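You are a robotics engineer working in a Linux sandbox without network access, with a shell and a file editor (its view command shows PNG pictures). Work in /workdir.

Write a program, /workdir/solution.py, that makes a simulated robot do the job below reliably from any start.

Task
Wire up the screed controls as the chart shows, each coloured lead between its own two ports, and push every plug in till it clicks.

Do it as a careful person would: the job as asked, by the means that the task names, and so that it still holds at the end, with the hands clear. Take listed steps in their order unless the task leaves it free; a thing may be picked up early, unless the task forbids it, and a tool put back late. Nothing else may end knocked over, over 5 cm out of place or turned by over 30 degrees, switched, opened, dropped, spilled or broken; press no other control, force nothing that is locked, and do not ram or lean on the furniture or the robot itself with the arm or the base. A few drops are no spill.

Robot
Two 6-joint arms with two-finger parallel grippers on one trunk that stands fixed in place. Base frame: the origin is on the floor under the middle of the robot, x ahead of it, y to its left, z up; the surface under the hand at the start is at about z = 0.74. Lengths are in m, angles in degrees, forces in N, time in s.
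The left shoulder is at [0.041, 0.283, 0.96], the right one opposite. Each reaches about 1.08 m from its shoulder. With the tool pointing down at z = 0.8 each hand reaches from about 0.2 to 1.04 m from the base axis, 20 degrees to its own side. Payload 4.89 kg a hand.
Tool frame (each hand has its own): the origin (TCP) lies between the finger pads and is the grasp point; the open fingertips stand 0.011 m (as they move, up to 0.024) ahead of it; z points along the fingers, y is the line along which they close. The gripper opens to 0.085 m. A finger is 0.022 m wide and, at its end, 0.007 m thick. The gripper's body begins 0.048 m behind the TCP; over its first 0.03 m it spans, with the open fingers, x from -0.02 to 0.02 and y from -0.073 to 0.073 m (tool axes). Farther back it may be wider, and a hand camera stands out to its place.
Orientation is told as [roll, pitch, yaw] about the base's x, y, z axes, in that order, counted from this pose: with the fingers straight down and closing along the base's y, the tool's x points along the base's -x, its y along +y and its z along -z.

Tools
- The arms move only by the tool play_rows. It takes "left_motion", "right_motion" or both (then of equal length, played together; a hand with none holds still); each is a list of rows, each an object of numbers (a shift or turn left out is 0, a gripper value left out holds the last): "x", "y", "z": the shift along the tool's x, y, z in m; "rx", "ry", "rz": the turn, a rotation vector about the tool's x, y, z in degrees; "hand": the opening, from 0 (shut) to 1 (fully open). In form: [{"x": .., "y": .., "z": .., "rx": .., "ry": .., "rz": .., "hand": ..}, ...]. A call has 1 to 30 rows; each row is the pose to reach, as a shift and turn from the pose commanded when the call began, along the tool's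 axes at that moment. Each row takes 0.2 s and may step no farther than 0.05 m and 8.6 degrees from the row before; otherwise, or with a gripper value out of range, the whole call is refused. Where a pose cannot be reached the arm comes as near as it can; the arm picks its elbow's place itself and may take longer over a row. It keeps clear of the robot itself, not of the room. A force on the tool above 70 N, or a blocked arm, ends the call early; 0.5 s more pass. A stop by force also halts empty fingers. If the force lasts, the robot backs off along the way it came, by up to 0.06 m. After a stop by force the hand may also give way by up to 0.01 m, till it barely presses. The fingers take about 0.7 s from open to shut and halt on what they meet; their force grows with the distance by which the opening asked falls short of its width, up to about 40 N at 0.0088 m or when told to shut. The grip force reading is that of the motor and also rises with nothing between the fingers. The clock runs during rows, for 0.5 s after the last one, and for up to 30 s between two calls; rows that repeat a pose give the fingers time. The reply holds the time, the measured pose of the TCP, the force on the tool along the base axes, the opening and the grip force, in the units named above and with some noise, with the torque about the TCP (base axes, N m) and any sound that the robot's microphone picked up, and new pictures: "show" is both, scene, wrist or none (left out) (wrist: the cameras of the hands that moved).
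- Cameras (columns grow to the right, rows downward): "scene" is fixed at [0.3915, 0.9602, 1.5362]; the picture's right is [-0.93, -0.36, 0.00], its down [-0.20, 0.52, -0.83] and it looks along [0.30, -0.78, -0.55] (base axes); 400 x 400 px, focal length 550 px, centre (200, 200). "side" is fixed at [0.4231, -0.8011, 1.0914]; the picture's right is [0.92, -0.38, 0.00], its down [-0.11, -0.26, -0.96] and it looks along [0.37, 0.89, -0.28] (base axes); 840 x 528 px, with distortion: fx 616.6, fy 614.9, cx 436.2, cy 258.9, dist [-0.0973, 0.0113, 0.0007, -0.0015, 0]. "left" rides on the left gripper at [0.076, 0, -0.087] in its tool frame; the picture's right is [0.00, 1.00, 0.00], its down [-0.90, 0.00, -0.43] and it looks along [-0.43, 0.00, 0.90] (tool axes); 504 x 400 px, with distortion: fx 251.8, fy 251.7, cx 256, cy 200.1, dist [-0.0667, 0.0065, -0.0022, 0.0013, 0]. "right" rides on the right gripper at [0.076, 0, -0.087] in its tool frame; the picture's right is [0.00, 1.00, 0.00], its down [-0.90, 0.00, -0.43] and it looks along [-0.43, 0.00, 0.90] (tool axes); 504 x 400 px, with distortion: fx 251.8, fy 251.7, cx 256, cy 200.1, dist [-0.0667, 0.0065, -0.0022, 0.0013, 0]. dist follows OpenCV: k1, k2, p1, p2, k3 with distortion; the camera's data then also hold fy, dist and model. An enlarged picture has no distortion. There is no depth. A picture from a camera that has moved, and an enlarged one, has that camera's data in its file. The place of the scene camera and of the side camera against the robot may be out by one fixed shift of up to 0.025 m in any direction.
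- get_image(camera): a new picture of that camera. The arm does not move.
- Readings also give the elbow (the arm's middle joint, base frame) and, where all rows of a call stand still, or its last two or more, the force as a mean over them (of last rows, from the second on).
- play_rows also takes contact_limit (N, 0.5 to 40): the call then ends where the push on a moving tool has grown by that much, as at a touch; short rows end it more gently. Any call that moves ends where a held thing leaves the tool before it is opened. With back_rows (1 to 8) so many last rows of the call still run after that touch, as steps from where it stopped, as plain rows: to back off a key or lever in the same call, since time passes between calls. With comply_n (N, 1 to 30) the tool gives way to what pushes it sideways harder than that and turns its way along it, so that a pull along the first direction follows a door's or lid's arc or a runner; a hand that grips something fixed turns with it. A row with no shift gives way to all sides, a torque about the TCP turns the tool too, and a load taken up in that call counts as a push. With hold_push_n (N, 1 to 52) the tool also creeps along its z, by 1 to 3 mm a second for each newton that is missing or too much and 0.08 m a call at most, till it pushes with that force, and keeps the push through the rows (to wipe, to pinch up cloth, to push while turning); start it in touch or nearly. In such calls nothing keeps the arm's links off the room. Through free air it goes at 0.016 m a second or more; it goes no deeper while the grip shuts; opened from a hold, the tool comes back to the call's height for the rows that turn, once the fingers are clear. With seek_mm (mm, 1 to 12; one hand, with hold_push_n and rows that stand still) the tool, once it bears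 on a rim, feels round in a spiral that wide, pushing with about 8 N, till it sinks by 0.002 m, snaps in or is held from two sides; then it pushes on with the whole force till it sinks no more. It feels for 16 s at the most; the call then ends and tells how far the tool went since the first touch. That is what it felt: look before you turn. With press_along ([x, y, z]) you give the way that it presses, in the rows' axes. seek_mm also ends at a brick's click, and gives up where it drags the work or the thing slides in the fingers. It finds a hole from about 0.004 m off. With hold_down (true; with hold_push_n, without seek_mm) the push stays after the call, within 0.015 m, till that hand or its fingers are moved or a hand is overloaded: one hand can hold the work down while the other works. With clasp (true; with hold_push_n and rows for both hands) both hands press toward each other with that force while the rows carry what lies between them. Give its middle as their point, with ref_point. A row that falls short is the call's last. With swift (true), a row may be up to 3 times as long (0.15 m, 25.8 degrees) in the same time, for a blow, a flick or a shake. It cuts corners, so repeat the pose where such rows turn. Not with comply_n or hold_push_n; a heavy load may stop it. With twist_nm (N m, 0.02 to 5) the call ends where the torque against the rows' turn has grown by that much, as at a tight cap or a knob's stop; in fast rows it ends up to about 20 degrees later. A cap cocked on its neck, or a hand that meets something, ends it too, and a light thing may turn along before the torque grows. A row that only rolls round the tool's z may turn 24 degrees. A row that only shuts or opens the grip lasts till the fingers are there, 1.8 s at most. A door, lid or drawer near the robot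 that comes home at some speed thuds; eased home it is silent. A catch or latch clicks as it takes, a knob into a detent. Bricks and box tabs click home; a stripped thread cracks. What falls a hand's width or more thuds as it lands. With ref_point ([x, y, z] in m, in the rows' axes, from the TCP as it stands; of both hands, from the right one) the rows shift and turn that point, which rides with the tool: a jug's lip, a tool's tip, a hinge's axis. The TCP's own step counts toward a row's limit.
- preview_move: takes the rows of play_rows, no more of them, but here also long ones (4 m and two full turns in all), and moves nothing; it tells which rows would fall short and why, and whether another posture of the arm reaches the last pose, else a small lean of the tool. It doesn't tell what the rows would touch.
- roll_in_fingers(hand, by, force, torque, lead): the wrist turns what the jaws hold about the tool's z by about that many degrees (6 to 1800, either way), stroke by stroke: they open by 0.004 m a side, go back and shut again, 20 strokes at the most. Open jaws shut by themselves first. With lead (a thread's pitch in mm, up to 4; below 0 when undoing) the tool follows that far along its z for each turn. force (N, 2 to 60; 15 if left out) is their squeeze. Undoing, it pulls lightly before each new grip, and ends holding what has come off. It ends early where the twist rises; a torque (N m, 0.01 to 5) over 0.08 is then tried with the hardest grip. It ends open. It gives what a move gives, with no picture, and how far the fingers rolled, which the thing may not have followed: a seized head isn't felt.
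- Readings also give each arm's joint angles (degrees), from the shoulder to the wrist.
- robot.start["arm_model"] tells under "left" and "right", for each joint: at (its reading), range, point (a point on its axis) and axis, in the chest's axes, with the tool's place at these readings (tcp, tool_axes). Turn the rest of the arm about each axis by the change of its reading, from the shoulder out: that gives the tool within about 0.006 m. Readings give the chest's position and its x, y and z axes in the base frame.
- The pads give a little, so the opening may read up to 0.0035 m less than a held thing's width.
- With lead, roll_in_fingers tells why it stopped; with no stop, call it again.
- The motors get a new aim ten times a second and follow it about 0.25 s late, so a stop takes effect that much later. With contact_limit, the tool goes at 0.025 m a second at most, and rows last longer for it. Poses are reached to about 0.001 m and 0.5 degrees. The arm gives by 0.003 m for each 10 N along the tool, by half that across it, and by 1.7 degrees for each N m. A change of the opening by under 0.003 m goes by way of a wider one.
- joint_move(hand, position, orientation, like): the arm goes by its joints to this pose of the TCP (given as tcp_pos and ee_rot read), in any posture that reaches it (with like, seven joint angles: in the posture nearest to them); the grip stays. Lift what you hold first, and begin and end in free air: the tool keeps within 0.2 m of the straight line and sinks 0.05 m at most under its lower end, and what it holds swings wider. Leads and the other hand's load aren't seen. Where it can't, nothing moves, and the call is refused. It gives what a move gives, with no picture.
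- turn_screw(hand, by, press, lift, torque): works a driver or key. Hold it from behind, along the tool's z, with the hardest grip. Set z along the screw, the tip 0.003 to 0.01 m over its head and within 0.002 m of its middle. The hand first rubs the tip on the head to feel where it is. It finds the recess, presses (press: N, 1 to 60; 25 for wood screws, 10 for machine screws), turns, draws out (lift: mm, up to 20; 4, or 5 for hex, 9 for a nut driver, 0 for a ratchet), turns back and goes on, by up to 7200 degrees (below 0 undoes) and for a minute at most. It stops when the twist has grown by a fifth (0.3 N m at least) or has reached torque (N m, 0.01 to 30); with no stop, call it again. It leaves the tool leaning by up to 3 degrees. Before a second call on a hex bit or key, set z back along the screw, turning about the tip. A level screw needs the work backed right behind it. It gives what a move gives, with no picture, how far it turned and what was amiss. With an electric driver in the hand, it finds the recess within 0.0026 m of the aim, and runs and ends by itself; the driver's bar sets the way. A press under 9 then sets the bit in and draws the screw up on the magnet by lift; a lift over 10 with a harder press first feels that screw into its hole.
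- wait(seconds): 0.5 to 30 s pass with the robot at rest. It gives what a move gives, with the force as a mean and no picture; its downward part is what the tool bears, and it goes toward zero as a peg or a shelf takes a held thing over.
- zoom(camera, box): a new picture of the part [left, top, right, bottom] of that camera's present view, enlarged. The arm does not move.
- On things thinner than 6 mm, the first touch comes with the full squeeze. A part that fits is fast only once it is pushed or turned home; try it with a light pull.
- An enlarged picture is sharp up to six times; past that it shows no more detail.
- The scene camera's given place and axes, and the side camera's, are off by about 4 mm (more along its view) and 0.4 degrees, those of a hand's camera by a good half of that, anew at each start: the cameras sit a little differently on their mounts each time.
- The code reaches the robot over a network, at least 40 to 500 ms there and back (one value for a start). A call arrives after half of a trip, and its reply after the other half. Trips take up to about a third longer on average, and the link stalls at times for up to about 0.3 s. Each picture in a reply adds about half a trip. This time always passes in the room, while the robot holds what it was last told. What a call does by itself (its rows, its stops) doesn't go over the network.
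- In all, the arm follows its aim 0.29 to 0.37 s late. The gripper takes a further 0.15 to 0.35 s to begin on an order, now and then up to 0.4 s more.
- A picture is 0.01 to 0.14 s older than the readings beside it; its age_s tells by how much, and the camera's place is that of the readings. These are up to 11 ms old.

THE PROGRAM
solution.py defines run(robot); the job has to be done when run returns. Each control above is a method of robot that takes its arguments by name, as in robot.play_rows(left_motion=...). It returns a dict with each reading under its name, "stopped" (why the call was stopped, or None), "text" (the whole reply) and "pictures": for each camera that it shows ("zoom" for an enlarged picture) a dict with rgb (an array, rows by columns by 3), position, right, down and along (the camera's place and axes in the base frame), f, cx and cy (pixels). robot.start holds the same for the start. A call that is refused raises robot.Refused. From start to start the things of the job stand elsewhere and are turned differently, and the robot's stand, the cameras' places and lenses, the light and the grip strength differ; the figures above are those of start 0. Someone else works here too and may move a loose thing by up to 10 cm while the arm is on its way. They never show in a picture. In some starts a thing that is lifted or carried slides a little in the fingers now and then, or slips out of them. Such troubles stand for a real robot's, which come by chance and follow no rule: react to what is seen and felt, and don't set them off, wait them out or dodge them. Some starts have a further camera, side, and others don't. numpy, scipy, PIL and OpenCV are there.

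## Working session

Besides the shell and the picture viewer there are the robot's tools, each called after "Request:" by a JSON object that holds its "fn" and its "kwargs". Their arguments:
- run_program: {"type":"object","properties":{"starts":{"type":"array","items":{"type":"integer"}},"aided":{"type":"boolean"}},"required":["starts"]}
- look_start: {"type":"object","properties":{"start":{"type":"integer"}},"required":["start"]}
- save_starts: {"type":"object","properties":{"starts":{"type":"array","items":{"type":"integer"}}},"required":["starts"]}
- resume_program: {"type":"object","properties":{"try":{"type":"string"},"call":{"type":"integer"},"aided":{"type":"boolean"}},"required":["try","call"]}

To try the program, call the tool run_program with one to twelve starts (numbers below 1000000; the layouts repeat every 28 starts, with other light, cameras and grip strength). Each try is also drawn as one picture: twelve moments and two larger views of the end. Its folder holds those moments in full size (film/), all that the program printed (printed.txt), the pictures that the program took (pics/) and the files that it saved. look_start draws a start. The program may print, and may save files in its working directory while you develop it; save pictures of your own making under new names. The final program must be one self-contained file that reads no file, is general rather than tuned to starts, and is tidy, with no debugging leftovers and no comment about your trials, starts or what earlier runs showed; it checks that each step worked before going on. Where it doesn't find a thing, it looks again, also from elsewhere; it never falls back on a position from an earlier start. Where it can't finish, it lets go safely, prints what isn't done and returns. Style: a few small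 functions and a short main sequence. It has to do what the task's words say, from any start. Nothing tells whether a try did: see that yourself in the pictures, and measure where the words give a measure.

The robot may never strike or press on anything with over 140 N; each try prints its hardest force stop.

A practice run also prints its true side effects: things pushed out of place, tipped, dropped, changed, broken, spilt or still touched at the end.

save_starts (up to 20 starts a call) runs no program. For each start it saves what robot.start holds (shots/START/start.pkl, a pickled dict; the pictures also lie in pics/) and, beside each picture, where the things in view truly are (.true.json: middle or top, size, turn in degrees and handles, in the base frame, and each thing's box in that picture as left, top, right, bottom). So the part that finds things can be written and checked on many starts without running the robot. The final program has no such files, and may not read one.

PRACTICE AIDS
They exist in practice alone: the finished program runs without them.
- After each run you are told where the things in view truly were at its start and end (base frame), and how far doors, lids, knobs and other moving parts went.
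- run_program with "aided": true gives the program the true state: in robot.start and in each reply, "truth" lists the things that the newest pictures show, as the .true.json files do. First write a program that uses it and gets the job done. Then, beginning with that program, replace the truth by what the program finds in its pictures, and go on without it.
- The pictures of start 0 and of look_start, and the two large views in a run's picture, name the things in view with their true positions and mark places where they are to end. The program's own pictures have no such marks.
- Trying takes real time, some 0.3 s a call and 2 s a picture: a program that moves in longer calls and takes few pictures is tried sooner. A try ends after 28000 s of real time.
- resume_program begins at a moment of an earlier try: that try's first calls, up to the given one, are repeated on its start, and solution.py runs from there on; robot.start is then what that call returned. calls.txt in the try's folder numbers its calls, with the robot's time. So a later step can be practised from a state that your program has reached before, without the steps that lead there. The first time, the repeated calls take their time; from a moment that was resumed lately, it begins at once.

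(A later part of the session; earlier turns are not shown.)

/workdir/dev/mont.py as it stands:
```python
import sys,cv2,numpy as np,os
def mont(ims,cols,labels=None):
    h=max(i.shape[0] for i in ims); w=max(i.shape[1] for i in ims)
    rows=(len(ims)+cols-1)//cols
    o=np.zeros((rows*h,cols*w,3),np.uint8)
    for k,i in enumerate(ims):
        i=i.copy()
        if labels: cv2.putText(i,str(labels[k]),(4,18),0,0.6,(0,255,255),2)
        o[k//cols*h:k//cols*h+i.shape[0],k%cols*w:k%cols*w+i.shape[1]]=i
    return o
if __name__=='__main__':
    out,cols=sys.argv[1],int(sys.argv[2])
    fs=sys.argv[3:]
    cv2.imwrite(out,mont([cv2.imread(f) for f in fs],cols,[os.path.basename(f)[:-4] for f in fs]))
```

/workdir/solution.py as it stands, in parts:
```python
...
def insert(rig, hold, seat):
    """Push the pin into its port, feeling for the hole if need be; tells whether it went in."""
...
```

Request:
{"fn": "run_program", "kwargs": {"starts": [280001,140003,56005,700006,420014,28015,840016,560017,2818,980019,11220,336023]}}

```text
start 280001: the program ran to its end; ended at 990 s after 403 calls; force stops 0; side effects: none; picture: runs/019_start280001/film.png
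truly, at the start (base frame, m): red lead middle [0.728, 0.07, 0.743]; red plug middle [0.844, 0.097, 0.747], turned -96.0 degrees; red plug middle [0.836, 0.021, 0.747], turned -95.0 degrees; yellow lead middle [0.619, 0.38, 0.743]; yellow plug middle [0.714, 0.453, 0.747], turned -71.0 degrees; yellow plug middle [0.738, 0.382, 0.747], turned -71.0 degrees; blue lead middle [0.647, 0.072, 0.744]; blue plug middle [0.754, 0.123, 0.747], turned -85.0 degrees; blue plug middle [0.764, 0.05, 0.748], turned -83.0 degrees; green lead middle [0.658, 0.19, 0.743]; green plug middle [0.738, 0.28, 0.747], turned -60.0 degrees; green plug middle [0.775, 0.214, 0.747], turned -60.0 degrees; purple lead middle [0.611, -0.134, 0.743]; purple plug middle [0.73, -0.136, 0.747], turned -110.0 degrees; purple plug middle [0.704, -0.207, 0.747], turned -110.0 degrees
truly, at the end (base frame, m): red lead middle [0.769, 0.128, 0.757]; red plug middle [0.875, 0.21, 0.776], turned -89.0 degrees; red plug middle [0.875, 0.045, 0.776], turned -90.0 degrees; yellow lead middle [0.774, 0.211, 0.76]; yellow plug middle [0.875, 0.32, 0.776], turned -90.0 degrees; yellow plug middle [0.874, 0.101, 0.775], turned -89.0 degrees; blue lead middle [0.764, -0.058, 0.758]; blue plug middle [0.875, -0.011, 0.776], turned -90.0 degrees; blue plug middle [0.875, -0.1, 0.776], turned -90.0 degrees; green lead middle [0.764, 0.426, 0.758]; green plug middle [0.875, 0.475, 0.776], turned -90.0 degrees; green plug middle [0.875, 0.38, 0.776], turned -90.0 degrees; purple lead middle [0.764, -0.209, 0.759]; purple plug middle [0.875, -0.16, 0.776], turned -90.0 degrees; purple plug middle [0.875, -0.26, 0.776], turned -90.0 degrees
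All ten plugs have clicked into their ports.

start 140003: the program ran to its end; ended at 770 s after 380 calls; force stops 0; side effects: none; picture: runs/019_start140003/film.png
truly, at the start (base frame, m): red lead middle [0.626, -0.082, 0.743]; red plug middle [0.724, -0.015, 0.747], turned -74.0 degrees; red plug middle [0.745, -0.088, 0.747], turned -74.0 degrees; yellow lead middle [0.681, 0.369, 0.743]; yellow plug middle [0.795, 0.333, 0.747], turned -127.0 degrees; yellow plug middle [0.75, 0.272, 0.747], turned -127.0 degrees; blue lead middle [0.691, -0.019, 0.744]; blue plug middle [0.794, 0.042, 0.747], turned -78.0 degrees; blue plug middle [0.81, -0.033, 0.747], turned -78.0 degrees; green lead middle [0.641, 0.086, 0.743]; green plug middle [0.724, 0.172, 0.747], turned -63.0 degrees; green plug middle [0.759, 0.105, 0.747], turned -63.0 degrees; purple lead middle [0.714, -0.243, 0.743]; purple plug middle [0.823, -0.193, 0.747], turned -84.0 degrees; purple plug middle [0.83, -0.269, 0.747], turned -84.0 degrees
truly, at the end (base frame, m): red lead middle [0.768, 0.027, 0.758]; red plug middle [0.875, 0.11, 0.776], turned -89.0 degrees; red plug middle [0.875, -0.055, 0.776], turned -90.0 degrees; yellow lead middle [0.775, 0.112, 0.76]; yellow plug middle [0.875, 0.22, 0.776], turned -90.0 degrees; yellow plug middle [0.875, 0.001, 0.776], turned -90.0 degrees; blue lead middle [0.764, -0.154, 0.76]; blue plug middle [0.875, -0.111, 0.776], turned -90.0 degrees; blue plug middle [0.874, -0.2, 0.777], turned -91.0 degrees; green lead middle [0.764, 0.328, 0.759]; green plug middle [0.875, 0.375, 0.776], turned -90.0 degrees; green plug middle [0.875, 0.28, 0.776], turned -90.0 degrees; purple lead middle [0.764, -0.309, 0.759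]; purple plug middle [0.875, -0.26, 0.776], turned -90.0 degrees; purple plug middle [0.875, -0.36, 0.776], turned -90.0 degrees
All ten plugs have clicked into their ports.

start 56005: the program ran to its end; ended at 874 s after 397 calls; force stops 0; side effects: none; picture: runs/019_start56005/film.png
truly, at the start (base frame, m): red lead middle [0.727, -0.135, 0.743]; red plug middle [0.841, -0.1, 0.747], turned -92.0 degrees; red plug middle [0.839, -0.176, 0.747], turned -92.0 degrees; yellow lead middle [0.706, 0.185, 0.744]; yellow plug middle [0.818, 0.227, 0.747], turned -89.0 degrees; yellow plug middle [0.82, 0.151, 0.747], turned -88.0 degrees; blue lead middle [0.677, 0.048, 0.743]; blue plug middle [0.796, 0.047, 0.747], turned -109.0 degrees; blue plug middle [0.771, -0.025, 0.747], turned -109.0 degrees; green lead middle [0.72, 0.159, 0.743]; green plug middle [0.836, 0.192, 0.747], turned -92.0 degrees; green plug middle [0.831, 0.117, 0.747], turned -93.0 degrees; purple lead middle [0.611, -0.266, 0.743]; purple plug middle [0.73, -0.26, 0.747], turned -106.0 degrees; purple plug middle [0.709, -0.332, 0.747], turned -106.0 degrees
truly, at the end (base frame, m): red lead middle [0.768, 0.028, 0.757]; red plug middle [0.875, 0.11, 0.776], turned -90.0 degrees; red plug middle [0.875, -0.055, 0.776], turned -90.0 degrees; yellow lead middle [0.775, 0.111, 0.76]; yellow plug middle [0.875, 0.22, 0.776], turned -90.0 degrees; yellow plug middle [0.875, 0.001, 0.776], turned -90.0 degrees; blue lead middle [0.764, -0.155, 0.759]; blue plug middle [0.875, -0.111, 0.776], turned -90.0 degrees; blue plug middle [0.875, -0.2, 0.777], turned -90.0 degrees; green lead middle [0.764, 0.328, 0.758]; green plug middle [0.875, 0.375, 0.776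], turned -90.0 degrees; green plug middle [0.875, 0.28, 0.776], turned -89.0 degrees; purple lead middle [0.764, -0.308, 0.758]; purple plug middle [0.875, -0.26, 0.776], turned -90.0 degrees; purple plug middle [0.875, -0.36, 0.776], turned -90.0 degrees
All ten plugs have clicked into their ports.

start 700006: the program ran to its end; ended at 949 s after 418 calls; force stops 0; side effects: none; picture: runs/019_start700006/film.png
truly, at the start (base frame, m): red lead middle [0.713, -0.186, 0.743]; red plug middle [0.827, -0.153, 0.747], turned -92.0 degrees; red plug middle [0.824, -0.228, 0.747], turned -92.0 degrees; yellow lead middle [0.685, 0.321, 0.743]; yellow plug middle [0.799, 0.355, 0.747], turned -92.0 degrees; yellow plug middle [0.797, 0.279, 0.747], turned -92.0 degrees; blue lead middle [0.693, 0.035, 0.743]; blue plug middle [0.812, 0.027, 0.747], turned -113.0 degrees; blue plug middle [0.783, -0.043, 0.747], turned -113.0 degrees; green lead middle [0.576, 0.074, 0.741]; green plug middle [0.694, 0.089, 0.747], turned -101.0 degrees; green plug middle [0.68, 0.015, 0.748], turned -101.0 degrees; purple lead middle [0.657, -0.356, 0.743]; purple plug middle [0.745, -0.276, 0.747], turned -67.0 degrees; purple plug middle [0.775, -0.346, 0.747], turned -67.0 degrees
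truly, at the end (base frame, m): red lead middle [0.768, 0.029, 0.759]; red plug middle [0.875, 0.11, 0.776], turned -90.0 degrees; red plug middle [0.874, -0.055, 0.777], turned -91.0 degrees; yellow lead middle [0.775, 0.111, 0.758]; yellow plug middle [0.875, 0.22, 0.776], turned -90.0 degrees; yellow plug middle [0.875, 0.001, 0.776], turned -90.0 degrees; blue lead middle [0.764, -0.154, 0.757]; blue plug middle [0.875, -0.111, 0.776], turned -90.0 degrees; blue plug middle [0.875, -0.2, 0.776], turned -90.0 degrees; green lead middle [0.764, 0.327, 0.759]; green plug middle [0.875, 0.375, 0.776], turned -90.0 degrees; green plug middle [0.875, 0.28, 0.776], turned -90.0 degrees; purple lead middle [0.764, -0.312, 0.758]; purple plug middle [0.875, -0.26, 0.776], turned -90.0 degrees; purple plug middle [0.875, -0.36, 0.776], turned -90.0 degrees
All ten plugs have clicked into their ports.

start 420014: the program ran to its end; ended at 915 s after 424 calls; force stops 0; side effects: none; picture: runs/019_start420014/film.png
truly, at the start (base frame, m): red lead middle [0.639, -0.069, 0.745]; red plug middle [0.735, 0.0, 0.748], turned -77.0 degrees; red plug middle [0.762, -0.079, 0.747], turned -76.0 degrees; yellow lead middle [0.605, 0.407, 0.743]; yellow plug middle [0.722, 0.432, 0.747], turned -96.0 degrees; yellow plug middle [0.713, 0.356, 0.748], turned -97.0 degrees; blue lead middle [0.717, 0.002, 0.743]; blue plug middle [0.822, 0.059, 0.747], turned -80.0 degrees; blue plug middle [0.834, -0.016, 0.747], turned -80.0 degrees; green lead middle [0.709, 0.328, 0.743]; green plug middle [0.827, 0.311, 0.747], turned -117.0 degrees; green plug middle [0.792, 0.243, 0.747], turned -117.0 degrees; purple lead middle [0.701, -0.204, 0.743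]; purple plug middle [0.82, -0.218, 0.747], turned -115.0 degrees; purple plug middle [0.787, -0.286, 0.747], turned -115.0 degrees
truly, at the end (base frame, m): red lead middle [0.768, 0.127, 0.757]; red plug middle [0.875, 0.21, 0.776], turned -90.0 degrees; red plug middle [0.875, 0.045, 0.776], turned -90.0 degrees; yellow lead middle [0.775, 0.211, 0.76]; yellow plug middle [0.875, 0.32, 0.776], turned -90.0 degrees; yellow plug middle [0.875, 0.101, 0.776], turned -90.0 degrees; blue lead middle [0.764, -0.057, 0.759]; blue plug middle [0.875, -0.011, 0.776], turned -89.0 degrees; blue plug middle [0.875, -0.1, 0.776], turned -90.0 degrees; green lead middle [0.764, 0.428, 0.758]; green plug middle [0.875, 0.475, 0.776], turned -90.0 degrees; green plug middle [0.875, 0.38, 0.776], turned -90.0 degrees; purple lead middle [0.764, -0.209, 0.758]; purple plug middle [0.875, -0.16, 0.776], turned -90.0 degrees; purple plug middle [0.875, -0.26, 0.776], turned -90.0 degrees
All ten plugs have clicked into their ports.

start 28015: the program ran to its end; ended at 1052 s after 434 calls; force stops 0; side effects: none; picture: runs/019_start28015/film.png
truly, at the start (base frame, m): red lead middle [0.697, -0.292, 0.743]; red plug middle [0.791, -0.218, 0.747], turned -69.0 degrees; red plug middle [0.815, -0.288, 0.747], turned -70.0 degrees; yellow lead middle [0.682, 0.267, 0.743]; yellow plug middle [0.799, 0.241, 0.747], turned -121.0 degrees; yellow plug middle [0.759, 0.176, 0.747], turned -121.0 degrees; blue lead middle [0.718, -0.071, 0.743]; blue plug middle [0.84, -0.076, 0.747], turned -116.0 degrees; blue plug middle [0.807, -0.144, 0.747], turned -116.0 degrees; green lead middle [0.634, 0.017, 0.743]; green plug middle [0.748, 0.052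, 0.747], turned -92.0 degrees; green plug middle [0.746, -0.023, 0.747], turned -92.0 degrees; purple lead middle [0.703, -0.415, 0.746]; purple plug middle [0.807, -0.366, 0.747], turned 123.0 degrees; purple plug middle [0.8, -0.445, 0.748], turned 63.0 degrees
truly, at the end (base frame, m): red lead middle [0.768, -0.071, 0.759]; red plug middle [0.875, 0.01, 0.776], turned -90.0 degrees; red plug middle [0.875, -0.155, 0.777], turned -91.0 degrees; yellow lead middle [0.775, 0.011, 0.758]; yellow plug middle [0.875, 0.12, 0.776], turned -90.0 degrees; yellow plug middle [0.875, -0.099, 0.776], turned -90.0 degrees; blue lead middle [0.765, -0.263, 0.757]; blue plug middle [0.875, -0.211, 0.776], turned -90.0 degrees; blue plug middle [0.875, -0.3, 0.776], turned -90.0 degrees; green lead middle [0.764, 0.23, 0.757]; green plug middle [0.875, 0.275, 0.776], turned -90.0 degrees; green plug middle [0.875, 0.18, 0.776], turned -90.0 degrees; purple lead middle [0.775, -0.409, 0.764]; purple plug middle [0.875, -0.36, 0.776], turned 90.0 degrees; purple plug middle [0.875, -0.46, 0.776], turned 90.0 degrees
All ten plugs have clicked into their ports.

start 840016: the program ran to its end; ended at 904 s after 406 calls; force stops 0; side effects: none; picture: runs/019_start840016/film.png
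truly, at the start (base frame, m): red lead middle [0.691, -0.193, 0.743]; red plug middle [0.792, -0.13, 0.747], turned -77.0 degrees; red plug middle [0.809, -0.204, 0.747], turned -77.0 degrees; yellow lead middle [0.605, 0.158, 0.743]; yellow plug middle [0.699, 0.232, 0.747], turned -70.0 degrees; yellow plug middle [0.724, 0.16, 0.748], turned -70.0 degrees; blue lead middle [0.67, 0.018, 0.743]; blue plug middle [0.784, 0.053, 0.747], turned -91.0 degrees; blue plug middle [0.782, -0.023, 0.747], turned -91.0 degrees; green lead middle [0.692, 0.134, 0.744]; green plug middle [0.803, 0.161, 0.747], turned -91.0 degrees; green plug middle [0.802, 0.085, 0.747], turned -91.0 degrees; purple lead middle [0.597, -0.24, 0.743]; purple plug middle [0.711, -0.209, 0.748], turned -97.0 degrees; purple plug middle [0.709, -0.287, 0.747], turned -94.0 degrees
truly, at the end (base frame, m): red lead middle [0.768, 0.029, 0.759]; red plug middle [0.875, 0.11, 0.776], turned -90.0 degrees; red plug middle [0.874, -0.055, 0.777], turned -91.0 degrees; yellow lead middle [0.775, 0.111, 0.758]; yellow plug middle [0.875, 0.22, 0.776], turned -90.0 degrees; yellow plug middle [0.875, 0.001, 0.776], turned -90.0 degrees; blue lead middle [0.764, -0.153, 0.757]; blue plug middle [0.875, -0.111, 0.776], turned -90.0 degrees; blue plug middle [0.875, -0.2, 0.776], turned -90.0 degrees; green lead middle [0.766, 0.335, 0.758]; green plug middle [0.875, 0.375, 0.776], turned -90.0 degrees; green plug middle [0.875, 0.28, 0.776], turned -90.0 degrees; purple lead middle [0.764, -0.311, 0.758]; purple plug middle [0.875, -0.26, 0.776], turned -90.0 degrees; purple plug middle [0.875, -0.36, 0.776], turned -90.0 degrees
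All ten plugs have clicked into their ports.

start 560017: the program ran to its end; ended at 919 s after 416 calls; force stops 0; side effects: none; picture: runs/019_start560017/film.png
truly, at the start (base frame, m): red lead middle [0.701, -0.209, 0.743]; red plug middle [0.791, -0.132, 0.747], turned -68.0 degrees; red plug middle [0.82, -0.202, 0.747], turned -68.0 degrees; yellow lead middle [0.695, 0.346, 0.743]; yellow plug middle [0.814, 0.347, 0.747], turned -108.0 degrees; yellow plug middle [0.79, 0.275, 0.747], turned -108.0 degrees; blue lead middle [0.682, 0.001, 0.744]; blue plug middle [0.8, 0.016, 0.747], turned -98.0 degrees; blue plug middle [0.787, -0.058, 0.747], turned -103.0 degrees; green lead middle [0.685, 0.093, 0.745]; green plug middle [0.756, 0.188, 0.747], turned -53.0 degrees; green plug middle [0.799, 0.127, 0.747], turned -58.0 degrees; purple lead middle [0.579, -0.201, 0.741]; purple plug middle [0.689, -0.155, 0.747], turned -87.0 degrees; purple plug middle [0.694, -0.231, 0.748], turned -86.0 degrees
truly, at the end (base frame, m): red lead middle [0.768, 0.028, 0.759]; red plug middle [0.875, 0.11, 0.776], turned -90.0 degrees; red plug middle [0.875, -0.055, 0.776], turned -90.0 degrees; yellow lead middle [0.775, 0.111, 0.758]; yellow plug middle [0.875, 0.22, 0.776], turned -90.0 degrees; yellow plug middle [0.875, 0.001, 0.776], turned -90.0 degrees; blue lead middle [0.764, -0.154, 0.757]; blue plug middle [0.875, -0.111, 0.776], turned -90.0 degrees; blue plug middle [0.875, -0.2, 0.776], turned -90.0 degrees; green lead middle [0.764, 0.325, 0.758]; green plug middle [0.875, 0.375, 0.776], turned -90.0 degrees; green plug middle [0.875, 0.28, 0.776], turned -90.0 degrees; purple lead middle [0.764, -0.312, 0.758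]; purple plug middle [0.875, -0.26, 0.776], turned -90.0 degrees; purple plug middle [0.875, -0.36, 0.776], turned -90.0 degrees
All ten plugs have clicked into their ports.

start 2818: the program ran to its end; ended at 899 s after 420 calls; force stops 0; side effects: none; picture: runs/019_start2818/film.png
truly, at the start (base frame, m): red lead middle [0.679, -0.086, 0.745]; red plug middle [0.786, -0.132, 0.747], turned -127.0 degrees; red plug middle [0.759, -0.167, 0.747], turned -119.0 degrees; yellow lead middle [0.619, 0.201, 0.744]; yellow plug middle [0.735, 0.224, 0.747], turned -97.0 degrees; yellow plug middle [0.727, 0.148, 0.748], turned -100.0 degrees; blue lead middle [0.701, -0.032, 0.743]; blue plug middle [0.79, 0.043, 0.747], turned -72.0 degrees; blue plug middle [0.823, -0.026, 0.747], turned -70.0 degrees; green lead middle [0.696, 0.144, 0.743]; green plug middle [0.803, 0.196, 0.747], turned -82.0 degrees; green plug middle [0.813, 0.12, 0.747], turned -83.0 degrees; purple lead middle [0.73, -0.288, 0.743]; purple plug middle [0.847, -0.312, 0.747], turned -120.0 degrees; purple plug middle [0.808, -0.378, 0.747], turned -120.0 degrees
truly, at the end (base frame, m): red lead middle [0.768, 0.027, 0.759]; red plug middle [0.875, 0.11, 0.776], turned -90.0 degrees; red plug middle [0.875, -0.055, 0.776], turned -90.0 degrees; yellow lead middle [0.775, 0.112, 0.758]; yellow plug middle [0.875, 0.22, 0.776], turned -90.0 degrees; yellow plug middle [0.875, 0.001, 0.776], turned -90.0 degrees; blue lead middle [0.764, -0.152, 0.758]; blue plug middle [0.875, -0.111, 0.776], turned -90.0 degrees; blue plug middle [0.875, -0.2, 0.776], turned -90.0 degrees; green lead middle [0.764, 0.328, 0.759]; green plug middle [0.875, 0.375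, 0.776], turned -90.0 degrees; green plug middle [0.875, 0.28, 0.776], turned -90.0 degrees; purple lead middle [0.764, -0.311, 0.758]; purple plug middle [0.875, -0.26, 0.776], turned -90.0 degrees; purple plug middle [0.875, -0.36, 0.776], turned -90.0 degrees
All ten plugs have clicked into their ports.

start 980019: the program ran to its end; ended at 889 s after 385 calls; force stops 0; side effects: none; picture: runs/019_start980019/film.png
truly, at the start (base frame, m): red lead middle [0.666, -0.194, 0.743]; red plug middle [0.758, -0.119, 0.747], turned -69.0 degrees; red plug middle [0.785, -0.19, 0.747], turned -69.0 degrees; yellow lead middle [0.585, 0.3, 0.741]; yellow plug middle [0.703, 0.286, 0.747], turned -115.0 degrees; yellow plug middle [0.671, 0.217, 0.747], turned -115.0 degrees; blue lead middle [0.675, -0.017, 0.744]; blue plug middle [0.771, 0.011, 0.747], turned -78.0 degrees; blue plug middle [0.787, -0.063, 0.747], turned -78.0 degrees; green lead middle [0.575, -0.006, 0.74]; green plug middle [0.67, 0.066, 0.747], turned -72.0 degrees; green plug middle [0.694, -0.006, 0.748], turned -72.0 degrees; purple lead middle [0.699, -0.332, 0.743]; purple plug middle [0.813, -0.299, 0.747], turned -92.0 degrees; purple plug middle [0.81, -0.375, 0.747], turned -92.0 degrees
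truly, at the end (base frame, m): red lead middle [0.768, 0.029, 0.759]; red plug middle [0.875, 0.11, 0.776], turned -90.0 degrees; red plug middle [0.875, -0.055, 0.776], turned -90.0 degrees; yellow lead middle [0.775, 0.112, 0.759]; yellow plug middle [0.875, 0.22, 0.776], turned -90.0 degrees; yellow plug middle [0.875, 0.001, 0.776], turned -90.0 degrees; blue lead middle [0.775, -0.128, 0.758]; blue plug middle [0.875, -0.111, 0.776], turned -90.0 degrees; blue plug middle [0.875, -0.2, 0.776], turned -90.0 degrees; green lead middle [0.764, 0.325, 0.759]; green plug middle [0.875, 0.375, 0.776], turned -90.0 degrees; green plug middle [0.875, 0.28, 0.776], turned -90.0 degrees; purple lead middle [0.764, -0.311, 0.758]; purple plug middle [0.875, -0.26, 0.776], turned -90.0 degrees; purple plug middle [0.875, -0.36, 0.776], turned -90.0 degrees
All ten plugs have clicked into their ports.

start 11220: the program ran to its end; ended at 925 s after 438 calls; force stops 0; side effects: none; picture: runs/019_start11220/film.png
truly, at the start (base frame, m): red lead middle [0.648, -0.123, 0.743]; red plug middle [0.766, -0.108, 0.747], turned -101.0 degrees; red plug middle [0.751, -0.182, 0.747], turned -101.0 degrees; yellow lead middle [0.713, 0.371, 0.743]; yellow plug middle [0.828, 0.341, 0.747], turned -124.0 degrees; yellow plug middle [0.786, 0.277, 0.747], turned -124.0 degrees; blue lead middle [0.647, 0.002, 0.743]; blue plug middle [0.766, 0.023, 0.747], turned -96.0 degrees; blue plug middle [0.752, -0.052, 0.747], turned -99.0 degrees; green lead middle [0.625, 0.051, 0.745]; green plug middle [0.692, 0.144, 0.747], turned -54.0 degrees; green plug middle [0.739, 0.092, 0.747], turned -59.0 degrees; purple lead middle [0.699, -0.326, 0.743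]; purple plug middle [0.795, -0.255, 0.747], turned -73.0 degrees; purple plug middle [0.818, -0.328, 0.747], turned -73.0 degrees
truly, at the end (base frame, m): red lead middle [0.768, 0.03, 0.759]; red plug middle [0.875, 0.11, 0.776], turned -90.0 degrees; red plug middle [0.874, -0.055, 0.777], turned -91.0 degrees; yellow lead middle [0.775, 0.111, 0.757]; yellow plug middle [0.875, 0.22, 0.776], turned -90.0 degrees; yellow plug middle [0.875, 0.001, 0.776], turned -90.0 degrees; blue lead middle [0.764, -0.153, 0.757]; blue plug middle [0.875, -0.111, 0.776], turned -90.0 degrees; blue plug middle [0.875, -0.2, 0.776], turned -90.0 degrees; green lead middle [0.765, 0.33, 0.76]; green plug middle [0.875, 0.28, 0.776], turned 90.0 degrees; green plug middle [0.875, 0.375, 0.776], turned 90.0 degrees; purple lead middle [0.764, -0.311, 0.758]; purple plug middle [0.875, -0.26, 0.776], turned -90.0 degrees; purple plug middle [0.875, -0.36, 0.776], turned -90.0 degrees
All ten plugs have clicked into their ports.

start 336023: the program ran to its end; ended at 878 s after 384 calls; force stops 0; side effects: none; picture: runs/019_start336023/film.png
truly, at the start (base frame, m): red lead middle [0.705, -0.179, 0.743]; red plug middle [0.802, -0.109, 0.747], turned -73.0 degrees; red plug middle [0.824, -0.182, 0.747], turned -73.0 degrees; yellow lead middle [0.563, 0.174, 0.742]; yellow plug middle [0.67, 0.227, 0.747], turned -82.0 degrees; yellow plug middle [0.68, 0.149, 0.747], turned -86.0 degrees; blue lead middle [0.674, 0.034, 0.743]; blue plug middle [0.792, 0.05, 0.747], turned -101.0 degrees; blue plug middle [0.777, -0.025, 0.747], turned -101.0 degrees; green lead middle [0.645, 0.122, 0.743]; green plug middle [0.747, 0.17, 0.747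], turned -88.0 degrees; green plug middle [0.768, 0.094, 0.747], turned -87.0 degrees; purple lead middle [0.703, -0.31, 0.743]; purple plug middle [0.796, -0.235, 0.747], turned -70.0 degrees; purple plug middle [0.822, -0.306, 0.747], turned -70.0 degrees
truly, at the end (base frame, m): red lead middle [0.768, 0.028, 0.759]; red plug middle [0.875, 0.11, 0.776], turned -90.0 degrees; red plug middle [0.874, -0.055, 0.777], turned -90.0 degrees; yellow lead middle [0.775, 0.111, 0.758]; yellow plug middle [0.875, 0.22, 0.776], turned -90.0 degrees; yellow plug middle [0.875, 0.001, 0.776], turned -90.0 degrees; blue lead middle [0.764, -0.153, 0.757]; blue plug middle [0.875, -0.111, 0.776], turned -90.0 degrees; blue plug middle [0.875, -0.2, 0.776], turned -90.0 degrees; green lead middle [0.764, 0.324, 0.758]; green plug middle [0.875, 0.375, 0.776], turned -90.0 degrees; green plug middle [0.875, 0.28, 0.776], turned -90.0 degrees; purple lead middle [0.764, -0.312, 0.758]; purple plug middle [0.875, -0.26, 0.776], turned -90.0 degrees; purple plug middle [0.875, -0.36, 0.776], turned -90.0 degrees
All ten plugs have clicked into their ports.
```

```bash
cd /workdir; cp solution.py dev/sol_019.py; md5sum solution.py; cat src/[1-8]_*.py | grep -v "^ *DBG(" | md5sum; ls runs/019_start28015; ls runs/019_start28015/pics | tail -8; cat > dev/ends.py <<'E'
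# the last overlook of each try, turned so that the robot's left is on the left
import sys,glob,cv2,numpy as np
sys.path.insert(0,'/workdir/dev')
from mont import mont
ims=[];lab=[]
for d in sorted(glob.glob(f'/workdir/runs/{sys.argv[1]}_*')):
    fs=sorted(glob.glob(d+'/pics/*_zoom.png'),key=lambda f:int(f.split('/')[-1].split('_')[0]))[-4:]
    parts=[cv2.resize(cv2.imread(fs[k])[::-1,::-1],(215,170),interpolation=cv2.INTER_AREA) for k in (1,0,2,3)]
    ims.append(np.pad(np.hstack(parts),((0,6),(0,10),(0,0))));lab.append(d.split('start')[1])
cv2.imwrite('/workdir/dev/a.png',mont(ims,2,lab))
E
python3 dev/ends.py 019
```

```text
977595048e7c153ad91ed018337a61a8  solution.py
977595048e7c153ad91ed018337a61a8  -
calls.txt
film
film.png
pics
printed.txt
solution.py
477_zoom.json
477_zoom.png
478_zoom.json
478_zoom.png
479_zoom.json
479_zoom.png
480_zoom.json
480_zoom.png
```

View /workdir/dev/a.png

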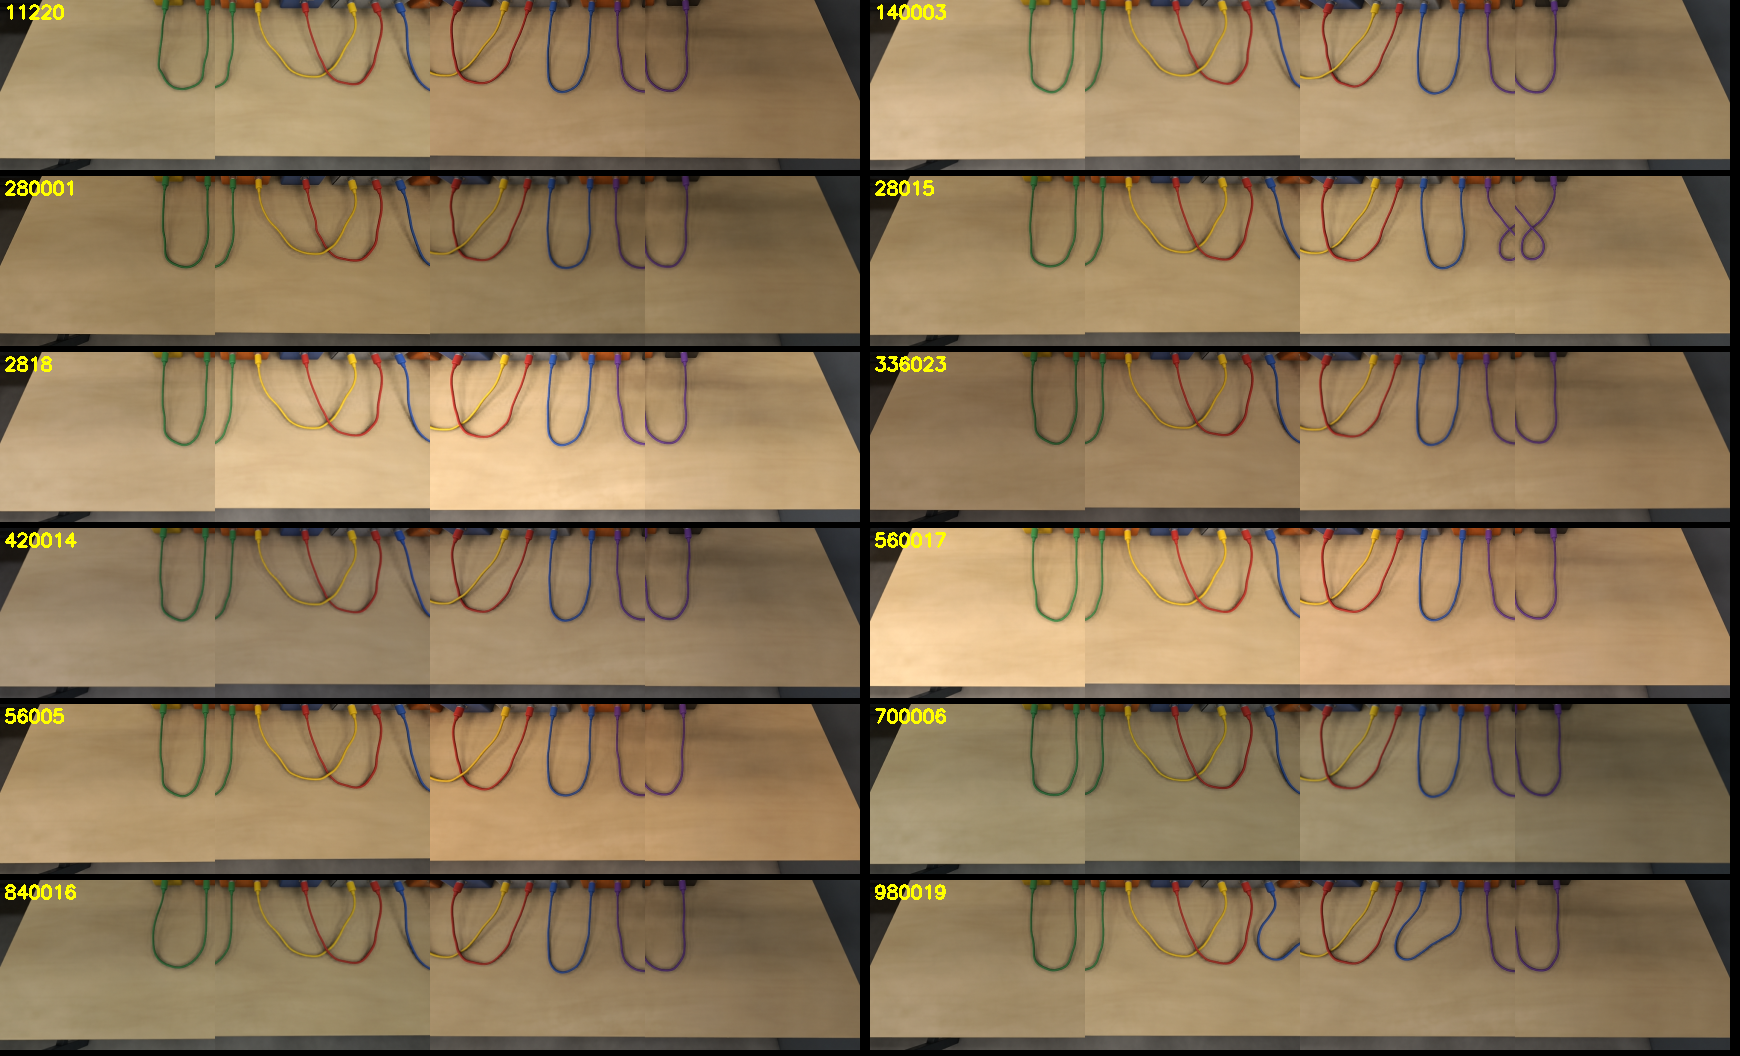

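Request:
{"fn": "run_program", "kwargs": {"starts": [28028,56086,84200,115115,149332,196037,252374,311119]}}

```text
start 28028: the program ran to its end; ended at 831 s after 405 calls; force stops 0; side effects: none; picture: runs/020_start28028/film.png
truly, at the start (base frame, m): red lead middle [0.668, -0.221, 0.743]; red plug middle [0.733, -0.122, 0.747], turned -52.0 degrees; red plug middle [0.78, -0.182, 0.747], turned -52.0 degrees; yellow lead middle [0.708, 0.3, 0.743]; yellow plug middle [0.821, 0.337, 0.747], turned -91.0 degrees; yellow plug middle [0.82, 0.261, 0.747], turned -91.0 degrees; blue lead middle [0.709, -0.071, 0.743]; blue plug middle [0.818, -0.024, 0.747], turned -84.0 degrees; blue plug middle [0.826, -0.099, 0.747], turned -84.0 degrees; green lead middle [0.721, 0.12, 0.743]; green plug middle [0.805, 0.205, 0.747], turned -63.0 degrees; green plug middle [0.839, 0.137, 0.747], turned -63.0 degrees; purple lead middle [0.719, -0.371, 0.743]; purple plug middle [0.817, -0.303, 0.747], turned -74.0 degrees; purple plug middle [0.838, -0.376, 0.747], turned -74.0 degrees
truly, at the end (base frame, m): red lead middle [0.768, 0.028, 0.759]; red plug middle [0.875, 0.11, 0.776], turned -90.0 degrees; red plug middle [0.875, -0.055, 0.777], turned -90.0 degrees; yellow lead middle [0.775, 0.111, 0.758]; yellow plug middle [0.875, 0.22, 0.776], turned -90.0 degrees; yellow plug middle [0.875, 0.001, 0.776], turned -90.0 degrees; blue lead middle [0.764, -0.151, 0.758]; blue plug middle [0.875, -0.111, 0.776], turned -90.0 degrees; blue plug middle [0.875, -0.2, 0.776], turned -90.0 degrees; green lead middle [0.764, 0.327, 0.758]; green plug middle [0.875, 0.375, 0.776], turned -90.0 degrees; green plug middle [0.875, 0.28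, 0.776], turned -90.0 degrees; purple lead middle [0.764, -0.311, 0.758]; purple plug middle [0.875, -0.26, 0.776], turned -90.0 degrees; purple plug middle [0.875, -0.36, 0.776], turned -90.0 degrees
All ten plugs have clicked into their ports.

start 56086: the program ran to its end; ended at 930 s after 432 calls; force stops 0; side effects: none; picture: runs/020_start56086/film.png
truly, at the start (base frame, m): red lead middle [0.721, -0.191, 0.743]; red plug middle [0.84, -0.197, 0.747], turned -111.0 degrees; red plug middle [0.812, -0.268, 0.747], turned -111.0 degrees; yellow lead middle [0.649, 0.283, 0.743]; yellow plug middle [0.769, 0.275, 0.747], turned -112.0 degrees; yellow plug middle [0.74, 0.205, 0.747], turned -112.0 degrees; blue lead middle [0.701, -0.053, 0.743]; blue plug middle [0.812, -0.009, 0.747], turned -87.0 degrees; blue plug middle [0.816, -0.085, 0.747], turned -87.0 degrees; green lead middle [0.621, 0.089, 0.743]; green plug middle [0.74, 0.097, 0.747], turned -105.0 degrees; green plug middle [0.721, 0.024, 0.747], turned -105.0 degrees; purple lead middle [0.599, -0.334, 0.743]; purple plug middle [0.705, -0.278, 0.747], turned -81.0 degrees; purple plug middle [0.717, -0.353, 0.747], turned -81.0 degrees
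truly, at the end (base frame, m): red lead middle [0.768, -0.021, 0.759]; red plug middle [0.875, 0.06, 0.776], turned -90.0 degrees; red plug middle [0.874, -0.105, 0.777], turned -91.0 degrees; yellow lead middle [0.775, 0.062, 0.758]; yellow plug middle [0.875, 0.17, 0.776], turned -90.0 degrees; yellow plug middle [0.875, -0.049, 0.776], turned -90.0 degrees; blue lead middle [0.764, -0.204, 0.758]; blue plug middle [0.875, -0.161, 0.776], turned -90.0 degrees; blue plug middle [0.875, -0.25, 0.776], turned -90.0 degrees; green lead middle [0.764, 0.276, 0.759]; green plug middle [0.875, 0.325, 0.776], turned -90.0 degrees; green plug middle [0.875, 0.23, 0.776], turned -90.0 degrees; purple lead middle [0.764, -0.361, 0.759]; purple plug middle [0.875, -0.31, 0.776], turned -90.0 degrees; purple plug middle [0.875, -0.41, 0.776], turned -90.0 degrees
All ten plugs have clicked into their ports.

start 84200: the program ran to its end; ended at 909 s after 405 calls; force stops 0; side effects: none; picture: runs/020_start84200/film.png
truly, at the start (base frame, m): red lead middle [0.674, -0.158, 0.743]; red plug middle [0.782, -0.107, 0.747], turned -83.0 degrees; red plug middle [0.791, -0.182, 0.747], turned -83.0 degrees; yellow lead middle [0.685, 0.297, 0.743]; yellow plug middle [0.797, 0.337, 0.747], turned -89.0 degrees; yellow plug middle [0.798, 0.261, 0.747], turned -89.0 degrees; blue lead middle [0.692, 0.0, 0.743]; blue plug middle [0.811, 0.015, 0.747], turned -101.0 degrees; blue plug middle [0.796, -0.06, 0.747], turned -101.0 degrees; green lead middle [0.663, 0.117, 0.743]; green plug middle [0.768, 0.174, 0.747], turned -80.0 degrees; green plug middle [0.781, 0.099, 0.747], turned -80.0 degrees; purple lead middle [0.592, -0.277, 0.742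]; purple plug middle [0.699, -0.226, 0.747], turned -83.0 degrees; purple plug middle [0.708, -0.301, 0.747], turned -83.0 degrees
truly, at the end (base frame, m): red lead middle [0.768, 0.029, 0.759]; red plug middle [0.875, 0.11, 0.776], turned -90.0 degrees; red plug middle [0.875, -0.055, 0.777], turned -91.0 degrees; yellow lead middle [0.775, 0.111, 0.758]; yellow plug middle [0.875, 0.22, 0.776], turned -89.0 degrees; yellow plug middle [0.875, 0.001, 0.776], turned -90.0 degrees; blue lead middle [0.764, -0.154, 0.759]; blue plug middle [0.875, -0.111, 0.776], turned -90.0 degrees; blue plug middle [0.875, -0.2, 0.776], turned -90.0 degrees; green lead middle [0.764, 0.326, 0.758]; green plug middle [0.875, 0.375, 0.776], turned -90.0 degrees; green plug middle [0.875, 0.28, 0.776], turned -90.0 degrees; purple lead middle [0.764, -0.312, 0.758]; purple plug middle [0.875, -0.26, 0.776], turned -90.0 degrees; purple plug middle [0.875, -0.36, 0.776], turned -90.0 degrees
All ten plugs have clicked into their ports.

start 115115: the program ran to its end; ended at 861 s after 412 calls; force stops 0; side effects: none; picture: runs/020_start115115/film.png
truly, at the start (base frame, m): red lead middle [0.653, -0.096, 0.745]; red plug middle [0.74, -0.014, 0.748], turned -64.0 degrees; red plug middle [0.772, -0.084, 0.747], turned -66.0 degrees; yellow lead middle [0.673, 0.348, 0.743]; yellow plug middle [0.793, 0.351, 0.747], turned -108.0 degrees; yellow plug middle [0.77, 0.278, 0.747], turned -108.0 degrees; blue lead middle [0.725, -0.04, 0.743]; blue plug middle [0.815, 0.038, 0.747], turned -68.0 degrees; blue plug middle [0.844, -0.033, 0.747], turned -68.0 degrees; green lead middle [0.65, 0.202, 0.743]; green plug middle [0.769, 0.21, 0.747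], turned -105.0 degrees; green plug middle [0.749, 0.137, 0.747], turned -105.0 degrees; purple lead middle [0.728, -0.325, 0.743]; purple plug middle [0.807, -0.235, 0.747], turned -60.0 degrees; purple plug middle [0.845, -0.3, 0.747], turned -60.0 degrees
truly, at the end (base frame, m): red lead middle [0.768, 0.029, 0.759]; red plug middle [0.875, 0.11, 0.776], turned -90.0 degrees; red plug middle [0.874, -0.055, 0.777], turned -91.0 degrees; yellow lead middle [0.775, 0.111, 0.758]; yellow plug middle [0.875, 0.22, 0.776], turned -90.0 degrees; yellow plug middle [0.875, 0.001, 0.776], turned -90.0 degrees; blue lead middle [0.764, -0.154, 0.757]; blue plug middle [0.875, -0.111, 0.776], turned -90.0 degrees; blue plug middle [0.875, -0.2, 0.776], turned -90.0 degrees; green lead middle [0.764, 0.328, 0.758]; green plug middle [0.875, 0.375, 0.776], turned -90.0 degrees; green plug middle [0.875, 0.28, 0.776], turned -90.0 degrees; purple lead middle [0.764, -0.312, 0.758]; purple plug middle [0.875, -0.26, 0.776], turned -90.0 degrees; purple plug middle [0.875, -0.36, 0.776], turned -90.0 degrees
All ten plugs have clicked into their ports.

start 149332: the program ran to its end; ended at 812 s after 372 calls; force stops 0; side effects: none; picture: runs/020_start149332/film.png
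truly, at the start (base frame, m): red lead middle [0.701, -0.019, 0.743]; red plug middle [0.819, 0.004, 0.747], turned -98.0 degrees; red plug middle [0.806, -0.071, 0.747], turned -96.0 degrees; yellow lead middle [0.629, 0.366, 0.743]; yellow plug middle [0.715, 0.449, 0.747], turned -65.0 degrees; yellow plug middle [0.747, 0.38, 0.747], turned -65.0 degrees; blue lead middle [0.641, 0.007, 0.745]; blue plug middle [0.767, 0.036, 0.747], turned -90.0 degrees; blue plug middle [0.739, -0.046, 0.747], turned -93.0 degrees; green lead middle [0.719, 0.101, 0.743]; green plug middle [0.813, 0.175, 0.747], turned -69.0 degrees; green plug middle [0.839, 0.104, 0.747], turned -70.0 degrees; purple lead middle [0.64, -0.112, 0.743]; purple plug middle [0.757, -0.138, 0.747], turned -121.0 degrees; purple plug middle [0.718, -0.203, 0.747], turned -121.0 degrees
truly, at the end (base frame, m): red lead middle [0.768, 0.127, 0.757]; red plug middle [0.875, 0.21, 0.776], turned -90.0 degrees; red plug middle [0.875, 0.045, 0.776], turned -90.0 degrees; yellow lead middle [0.775, 0.211, 0.76]; yellow plug middle [0.875, 0.32, 0.776], turned -90.0 degrees; yellow plug middle [0.875, 0.101, 0.776], turned -90.0 degrees; blue lead middle [0.764, -0.055, 0.759]; blue plug middle [0.875, -0.011, 0.776], turned -90.0 degrees; blue plug middle [0.874, -0.1, 0.777], turned -91.0 degrees; green lead middle [0.764, 0.427, 0.758]; green plug middle [0.875, 0.475, 0.776], turned -90.0 degrees; green plug middle [0.875, 0.38, 0.776], turned -90.0 degrees; purple lead middle [0.764, -0.209, 0.758]; purple plug middle [0.875, -0.16, 0.776], turned -90.0 degrees; purple plug middle [0.875, -0.26, 0.776], turned -90.0 degrees
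All ten plugs have clicked into their ports.

start 196037: the program ran to its end; ended at 856 s after 403 calls; force stops 0; side effects: none; picture: runs/020_start196037/film.png
truly, at the start (base frame, m): red lead middle [0.664, -0.169, 0.743]; red plug middle [0.75, -0.087, 0.747], turned -65.0 degrees; red plug middle [0.782, -0.156, 0.747], turned -65.0 degrees; yellow lead middle [0.63, 0.288, 0.743]; yellow plug middle [0.737, 0.34, 0.747], turned -83.0 degrees; yellow plug middle [0.746, 0.265, 0.747], turned -83.0 degrees; blue lead middle [0.708, 0.026, 0.743]; blue plug middle [0.824, 0.051, 0.747], turned -96.0 degrees; blue plug middle [0.816, -0.025, 0.747], turned -96.0 degrees; green lead middle [0.682, 0.149, 0.743]; green plug middle [0.789, 0.201, 0.747], turned -83.0 degrees; green plug middle [0.799, 0.126, 0.747], turned -83.0 degrees; purple lead middle [0.713, -0.34, 0.743]; purple plug middle [0.821, -0.288, 0.747], turned -83.0 degrees; purple plug middle [0.83, -0.364, 0.747], turned -83.0 degrees
truly, at the end (base frame, m): red lead middle [0.768, 0.028, 0.759]; red plug middle [0.875, 0.11, 0.776], turned -90.0 degrees; red plug middle [0.874, -0.055, 0.777], turned -90.0 degrees; yellow lead middle [0.775, 0.111, 0.758]; yellow plug middle [0.875, 0.22, 0.776], turned -90.0 degrees; yellow plug middle [0.875, 0.001, 0.776], turned -90.0 degrees; blue lead middle [0.764, -0.153, 0.757]; blue plug middle [0.875, -0.111, 0.776], turned -90.0 degrees; blue plug middle [0.875, -0.2, 0.776], turned -90.0 degrees; green lead middle [0.764, 0.329, 0.759]; green plug middle [0.875, 0.375, 0.776], turned -90.0 degrees; green plug middle [0.875, 0.28, 0.776], turned -90.0 degrees; purple lead middle [0.764, -0.312, 0.759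]; purple plug middle [0.875, -0.26, 0.776], turned -89.0 degrees; purple plug middle [0.875, -0.36, 0.776], turned -90.0 degrees
All ten plugs have clicked into their ports.

start 252374: the program ran to its end; ended at 790 s after 398 calls; force stops 0; side effects: none; picture: runs/020_start252374/film.png
truly, at the start (base frame, m): red lead middle [0.706, -0.083, 0.743]; red plug middle [0.823, -0.061, 0.747], turned -98.0 degrees; red plug middle [0.812, -0.136, 0.747], turned -98.0 degrees; yellow lead middle [0.625, 0.274, 0.743]; yellow plug middle [0.744, 0.269, 0.747], turned -111.0 degrees; yellow plug middle [0.717, 0.198, 0.747], turned -111.0 degrees; blue lead middle [0.714, 0.024, 0.743]; blue plug middle [0.795, 0.111, 0.747], turned -62.0 degrees; blue plug middle [0.831, 0.044, 0.747], turned -62.0 degrees; green lead middle [0.612, 0.036, 0.744]; green plug middle [0.695, 0.122, 0.747], turned -62.0 degrees; green plug middle [0.73, 0.056, 0.747], turned -63.0 degrees; purple lead middle [0.693, -0.217, 0.743]; purple plug middle [0.806, -0.179, 0.747], turned -90.0 degrees; purple plug middle [0.806, -0.255, 0.747], turned -90.0 degrees
truly, at the end (base frame, m): red lead middle [0.768, 0.079, 0.759]; red plug middle [0.875, 0.16, 0.776], turned -90.0 degrees; red plug middle [0.874, -0.005, 0.777], turned -91.0 degrees; yellow lead middle [0.775, 0.162, 0.758]; yellow plug middle [0.875, 0.27, 0.776], turned -90.0 degrees; yellow plug middle [0.875, 0.051, 0.776], turned -90.0 degrees; blue lead middle [0.764, -0.105, 0.757]; blue plug middle [0.875, -0.061, 0.776], turned -90.0 degrees; blue plug middle [0.875, -0.15, 0.776], turned -90.0 degrees; green lead middle [0.764, 0.376, 0.759]; green plug middle [0.875, 0.425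, 0.776], turned -90.0 degrees; green plug middle [0.875, 0.33, 0.776], turned -90.0 degrees; purple lead middle [0.764, -0.259, 0.759]; purple plug middle [0.875, -0.21, 0.776], turned -90.0 degrees; purple plug middle [0.874, -0.31, 0.777], turned -91.0 degrees
All ten plugs have clicked into their ports.

start 311119: the program ran to its end; ended at 823 s after 391 calls; force stops 0; side effects: none; picture: runs/020_start311119/film.png
truly, at the start (base frame, m): red lead middle [0.688, -0.168, 0.743]; red plug middle [0.786, -0.102, 0.747], turned -75.0 degrees; red plug middle [0.806, -0.175, 0.747], turned -75.0 degrees; yellow lead middle [0.611, 0.208, 0.743]; yellow plug middle [0.707, 0.279, 0.747], turned -72.0 degrees; yellow plug middle [0.73, 0.207, 0.747], turned -72.0 degrees; blue lead middle [0.663, 0.095, 0.743]; blue plug middle [0.781, 0.114, 0.747], turned -99.0 degrees; blue plug middle [0.769, 0.039, 0.747], turned -99.0 degrees; green lead middle [0.725, 0.223, 0.745]; green plug middle [0.844, 0.248, 0.747], turned -104.0 degrees; green plug middle [0.826, 0.174, 0.747], turned -103.0 degrees; purple lead middle [0.695, -0.317, 0.743]; purple plug middle [0.801, -0.262, 0.747], turned -81.0 degrees; purple plug middle [0.812, -0.337, 0.747], turned -81.0 degrees
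truly, at the end (base frame, m): red lead middle [0.768, 0.079, 0.759]; red plug middle [0.875, 0.16, 0.776], turned -90.0 degrees; red plug middle [0.874, -0.005, 0.777], turned -91.0 degrees; yellow lead middle [0.775, 0.161, 0.759]; yellow plug middle [0.875, 0.27, 0.776], turned -90.0 degrees; yellow plug middle [0.875, 0.051, 0.776], turned -90.0 degrees; blue lead middle [0.764, -0.103, 0.757]; blue plug middle [0.875, -0.061, 0.776], turned -90.0 degrees; blue plug middle [0.875, -0.15, 0.776], turned -90.0 degrees; green lead middle [0.766, 0.367, 0.759]; green plug middle [0.875, 0.425, 0.776], turned -90.0 degrees; green plug middle [0.875, 0.33, 0.776], turned -90.0 degrees; purple lead middle [0.764, -0.262, 0.758]; purple plug middle [0.875, -0.21, 0.776], turned -90.0 degrees; purple plug middle [0.875, -0.31, 0.776], turned -90.0 degrees
All ten plugs have clicked into their ports.
```

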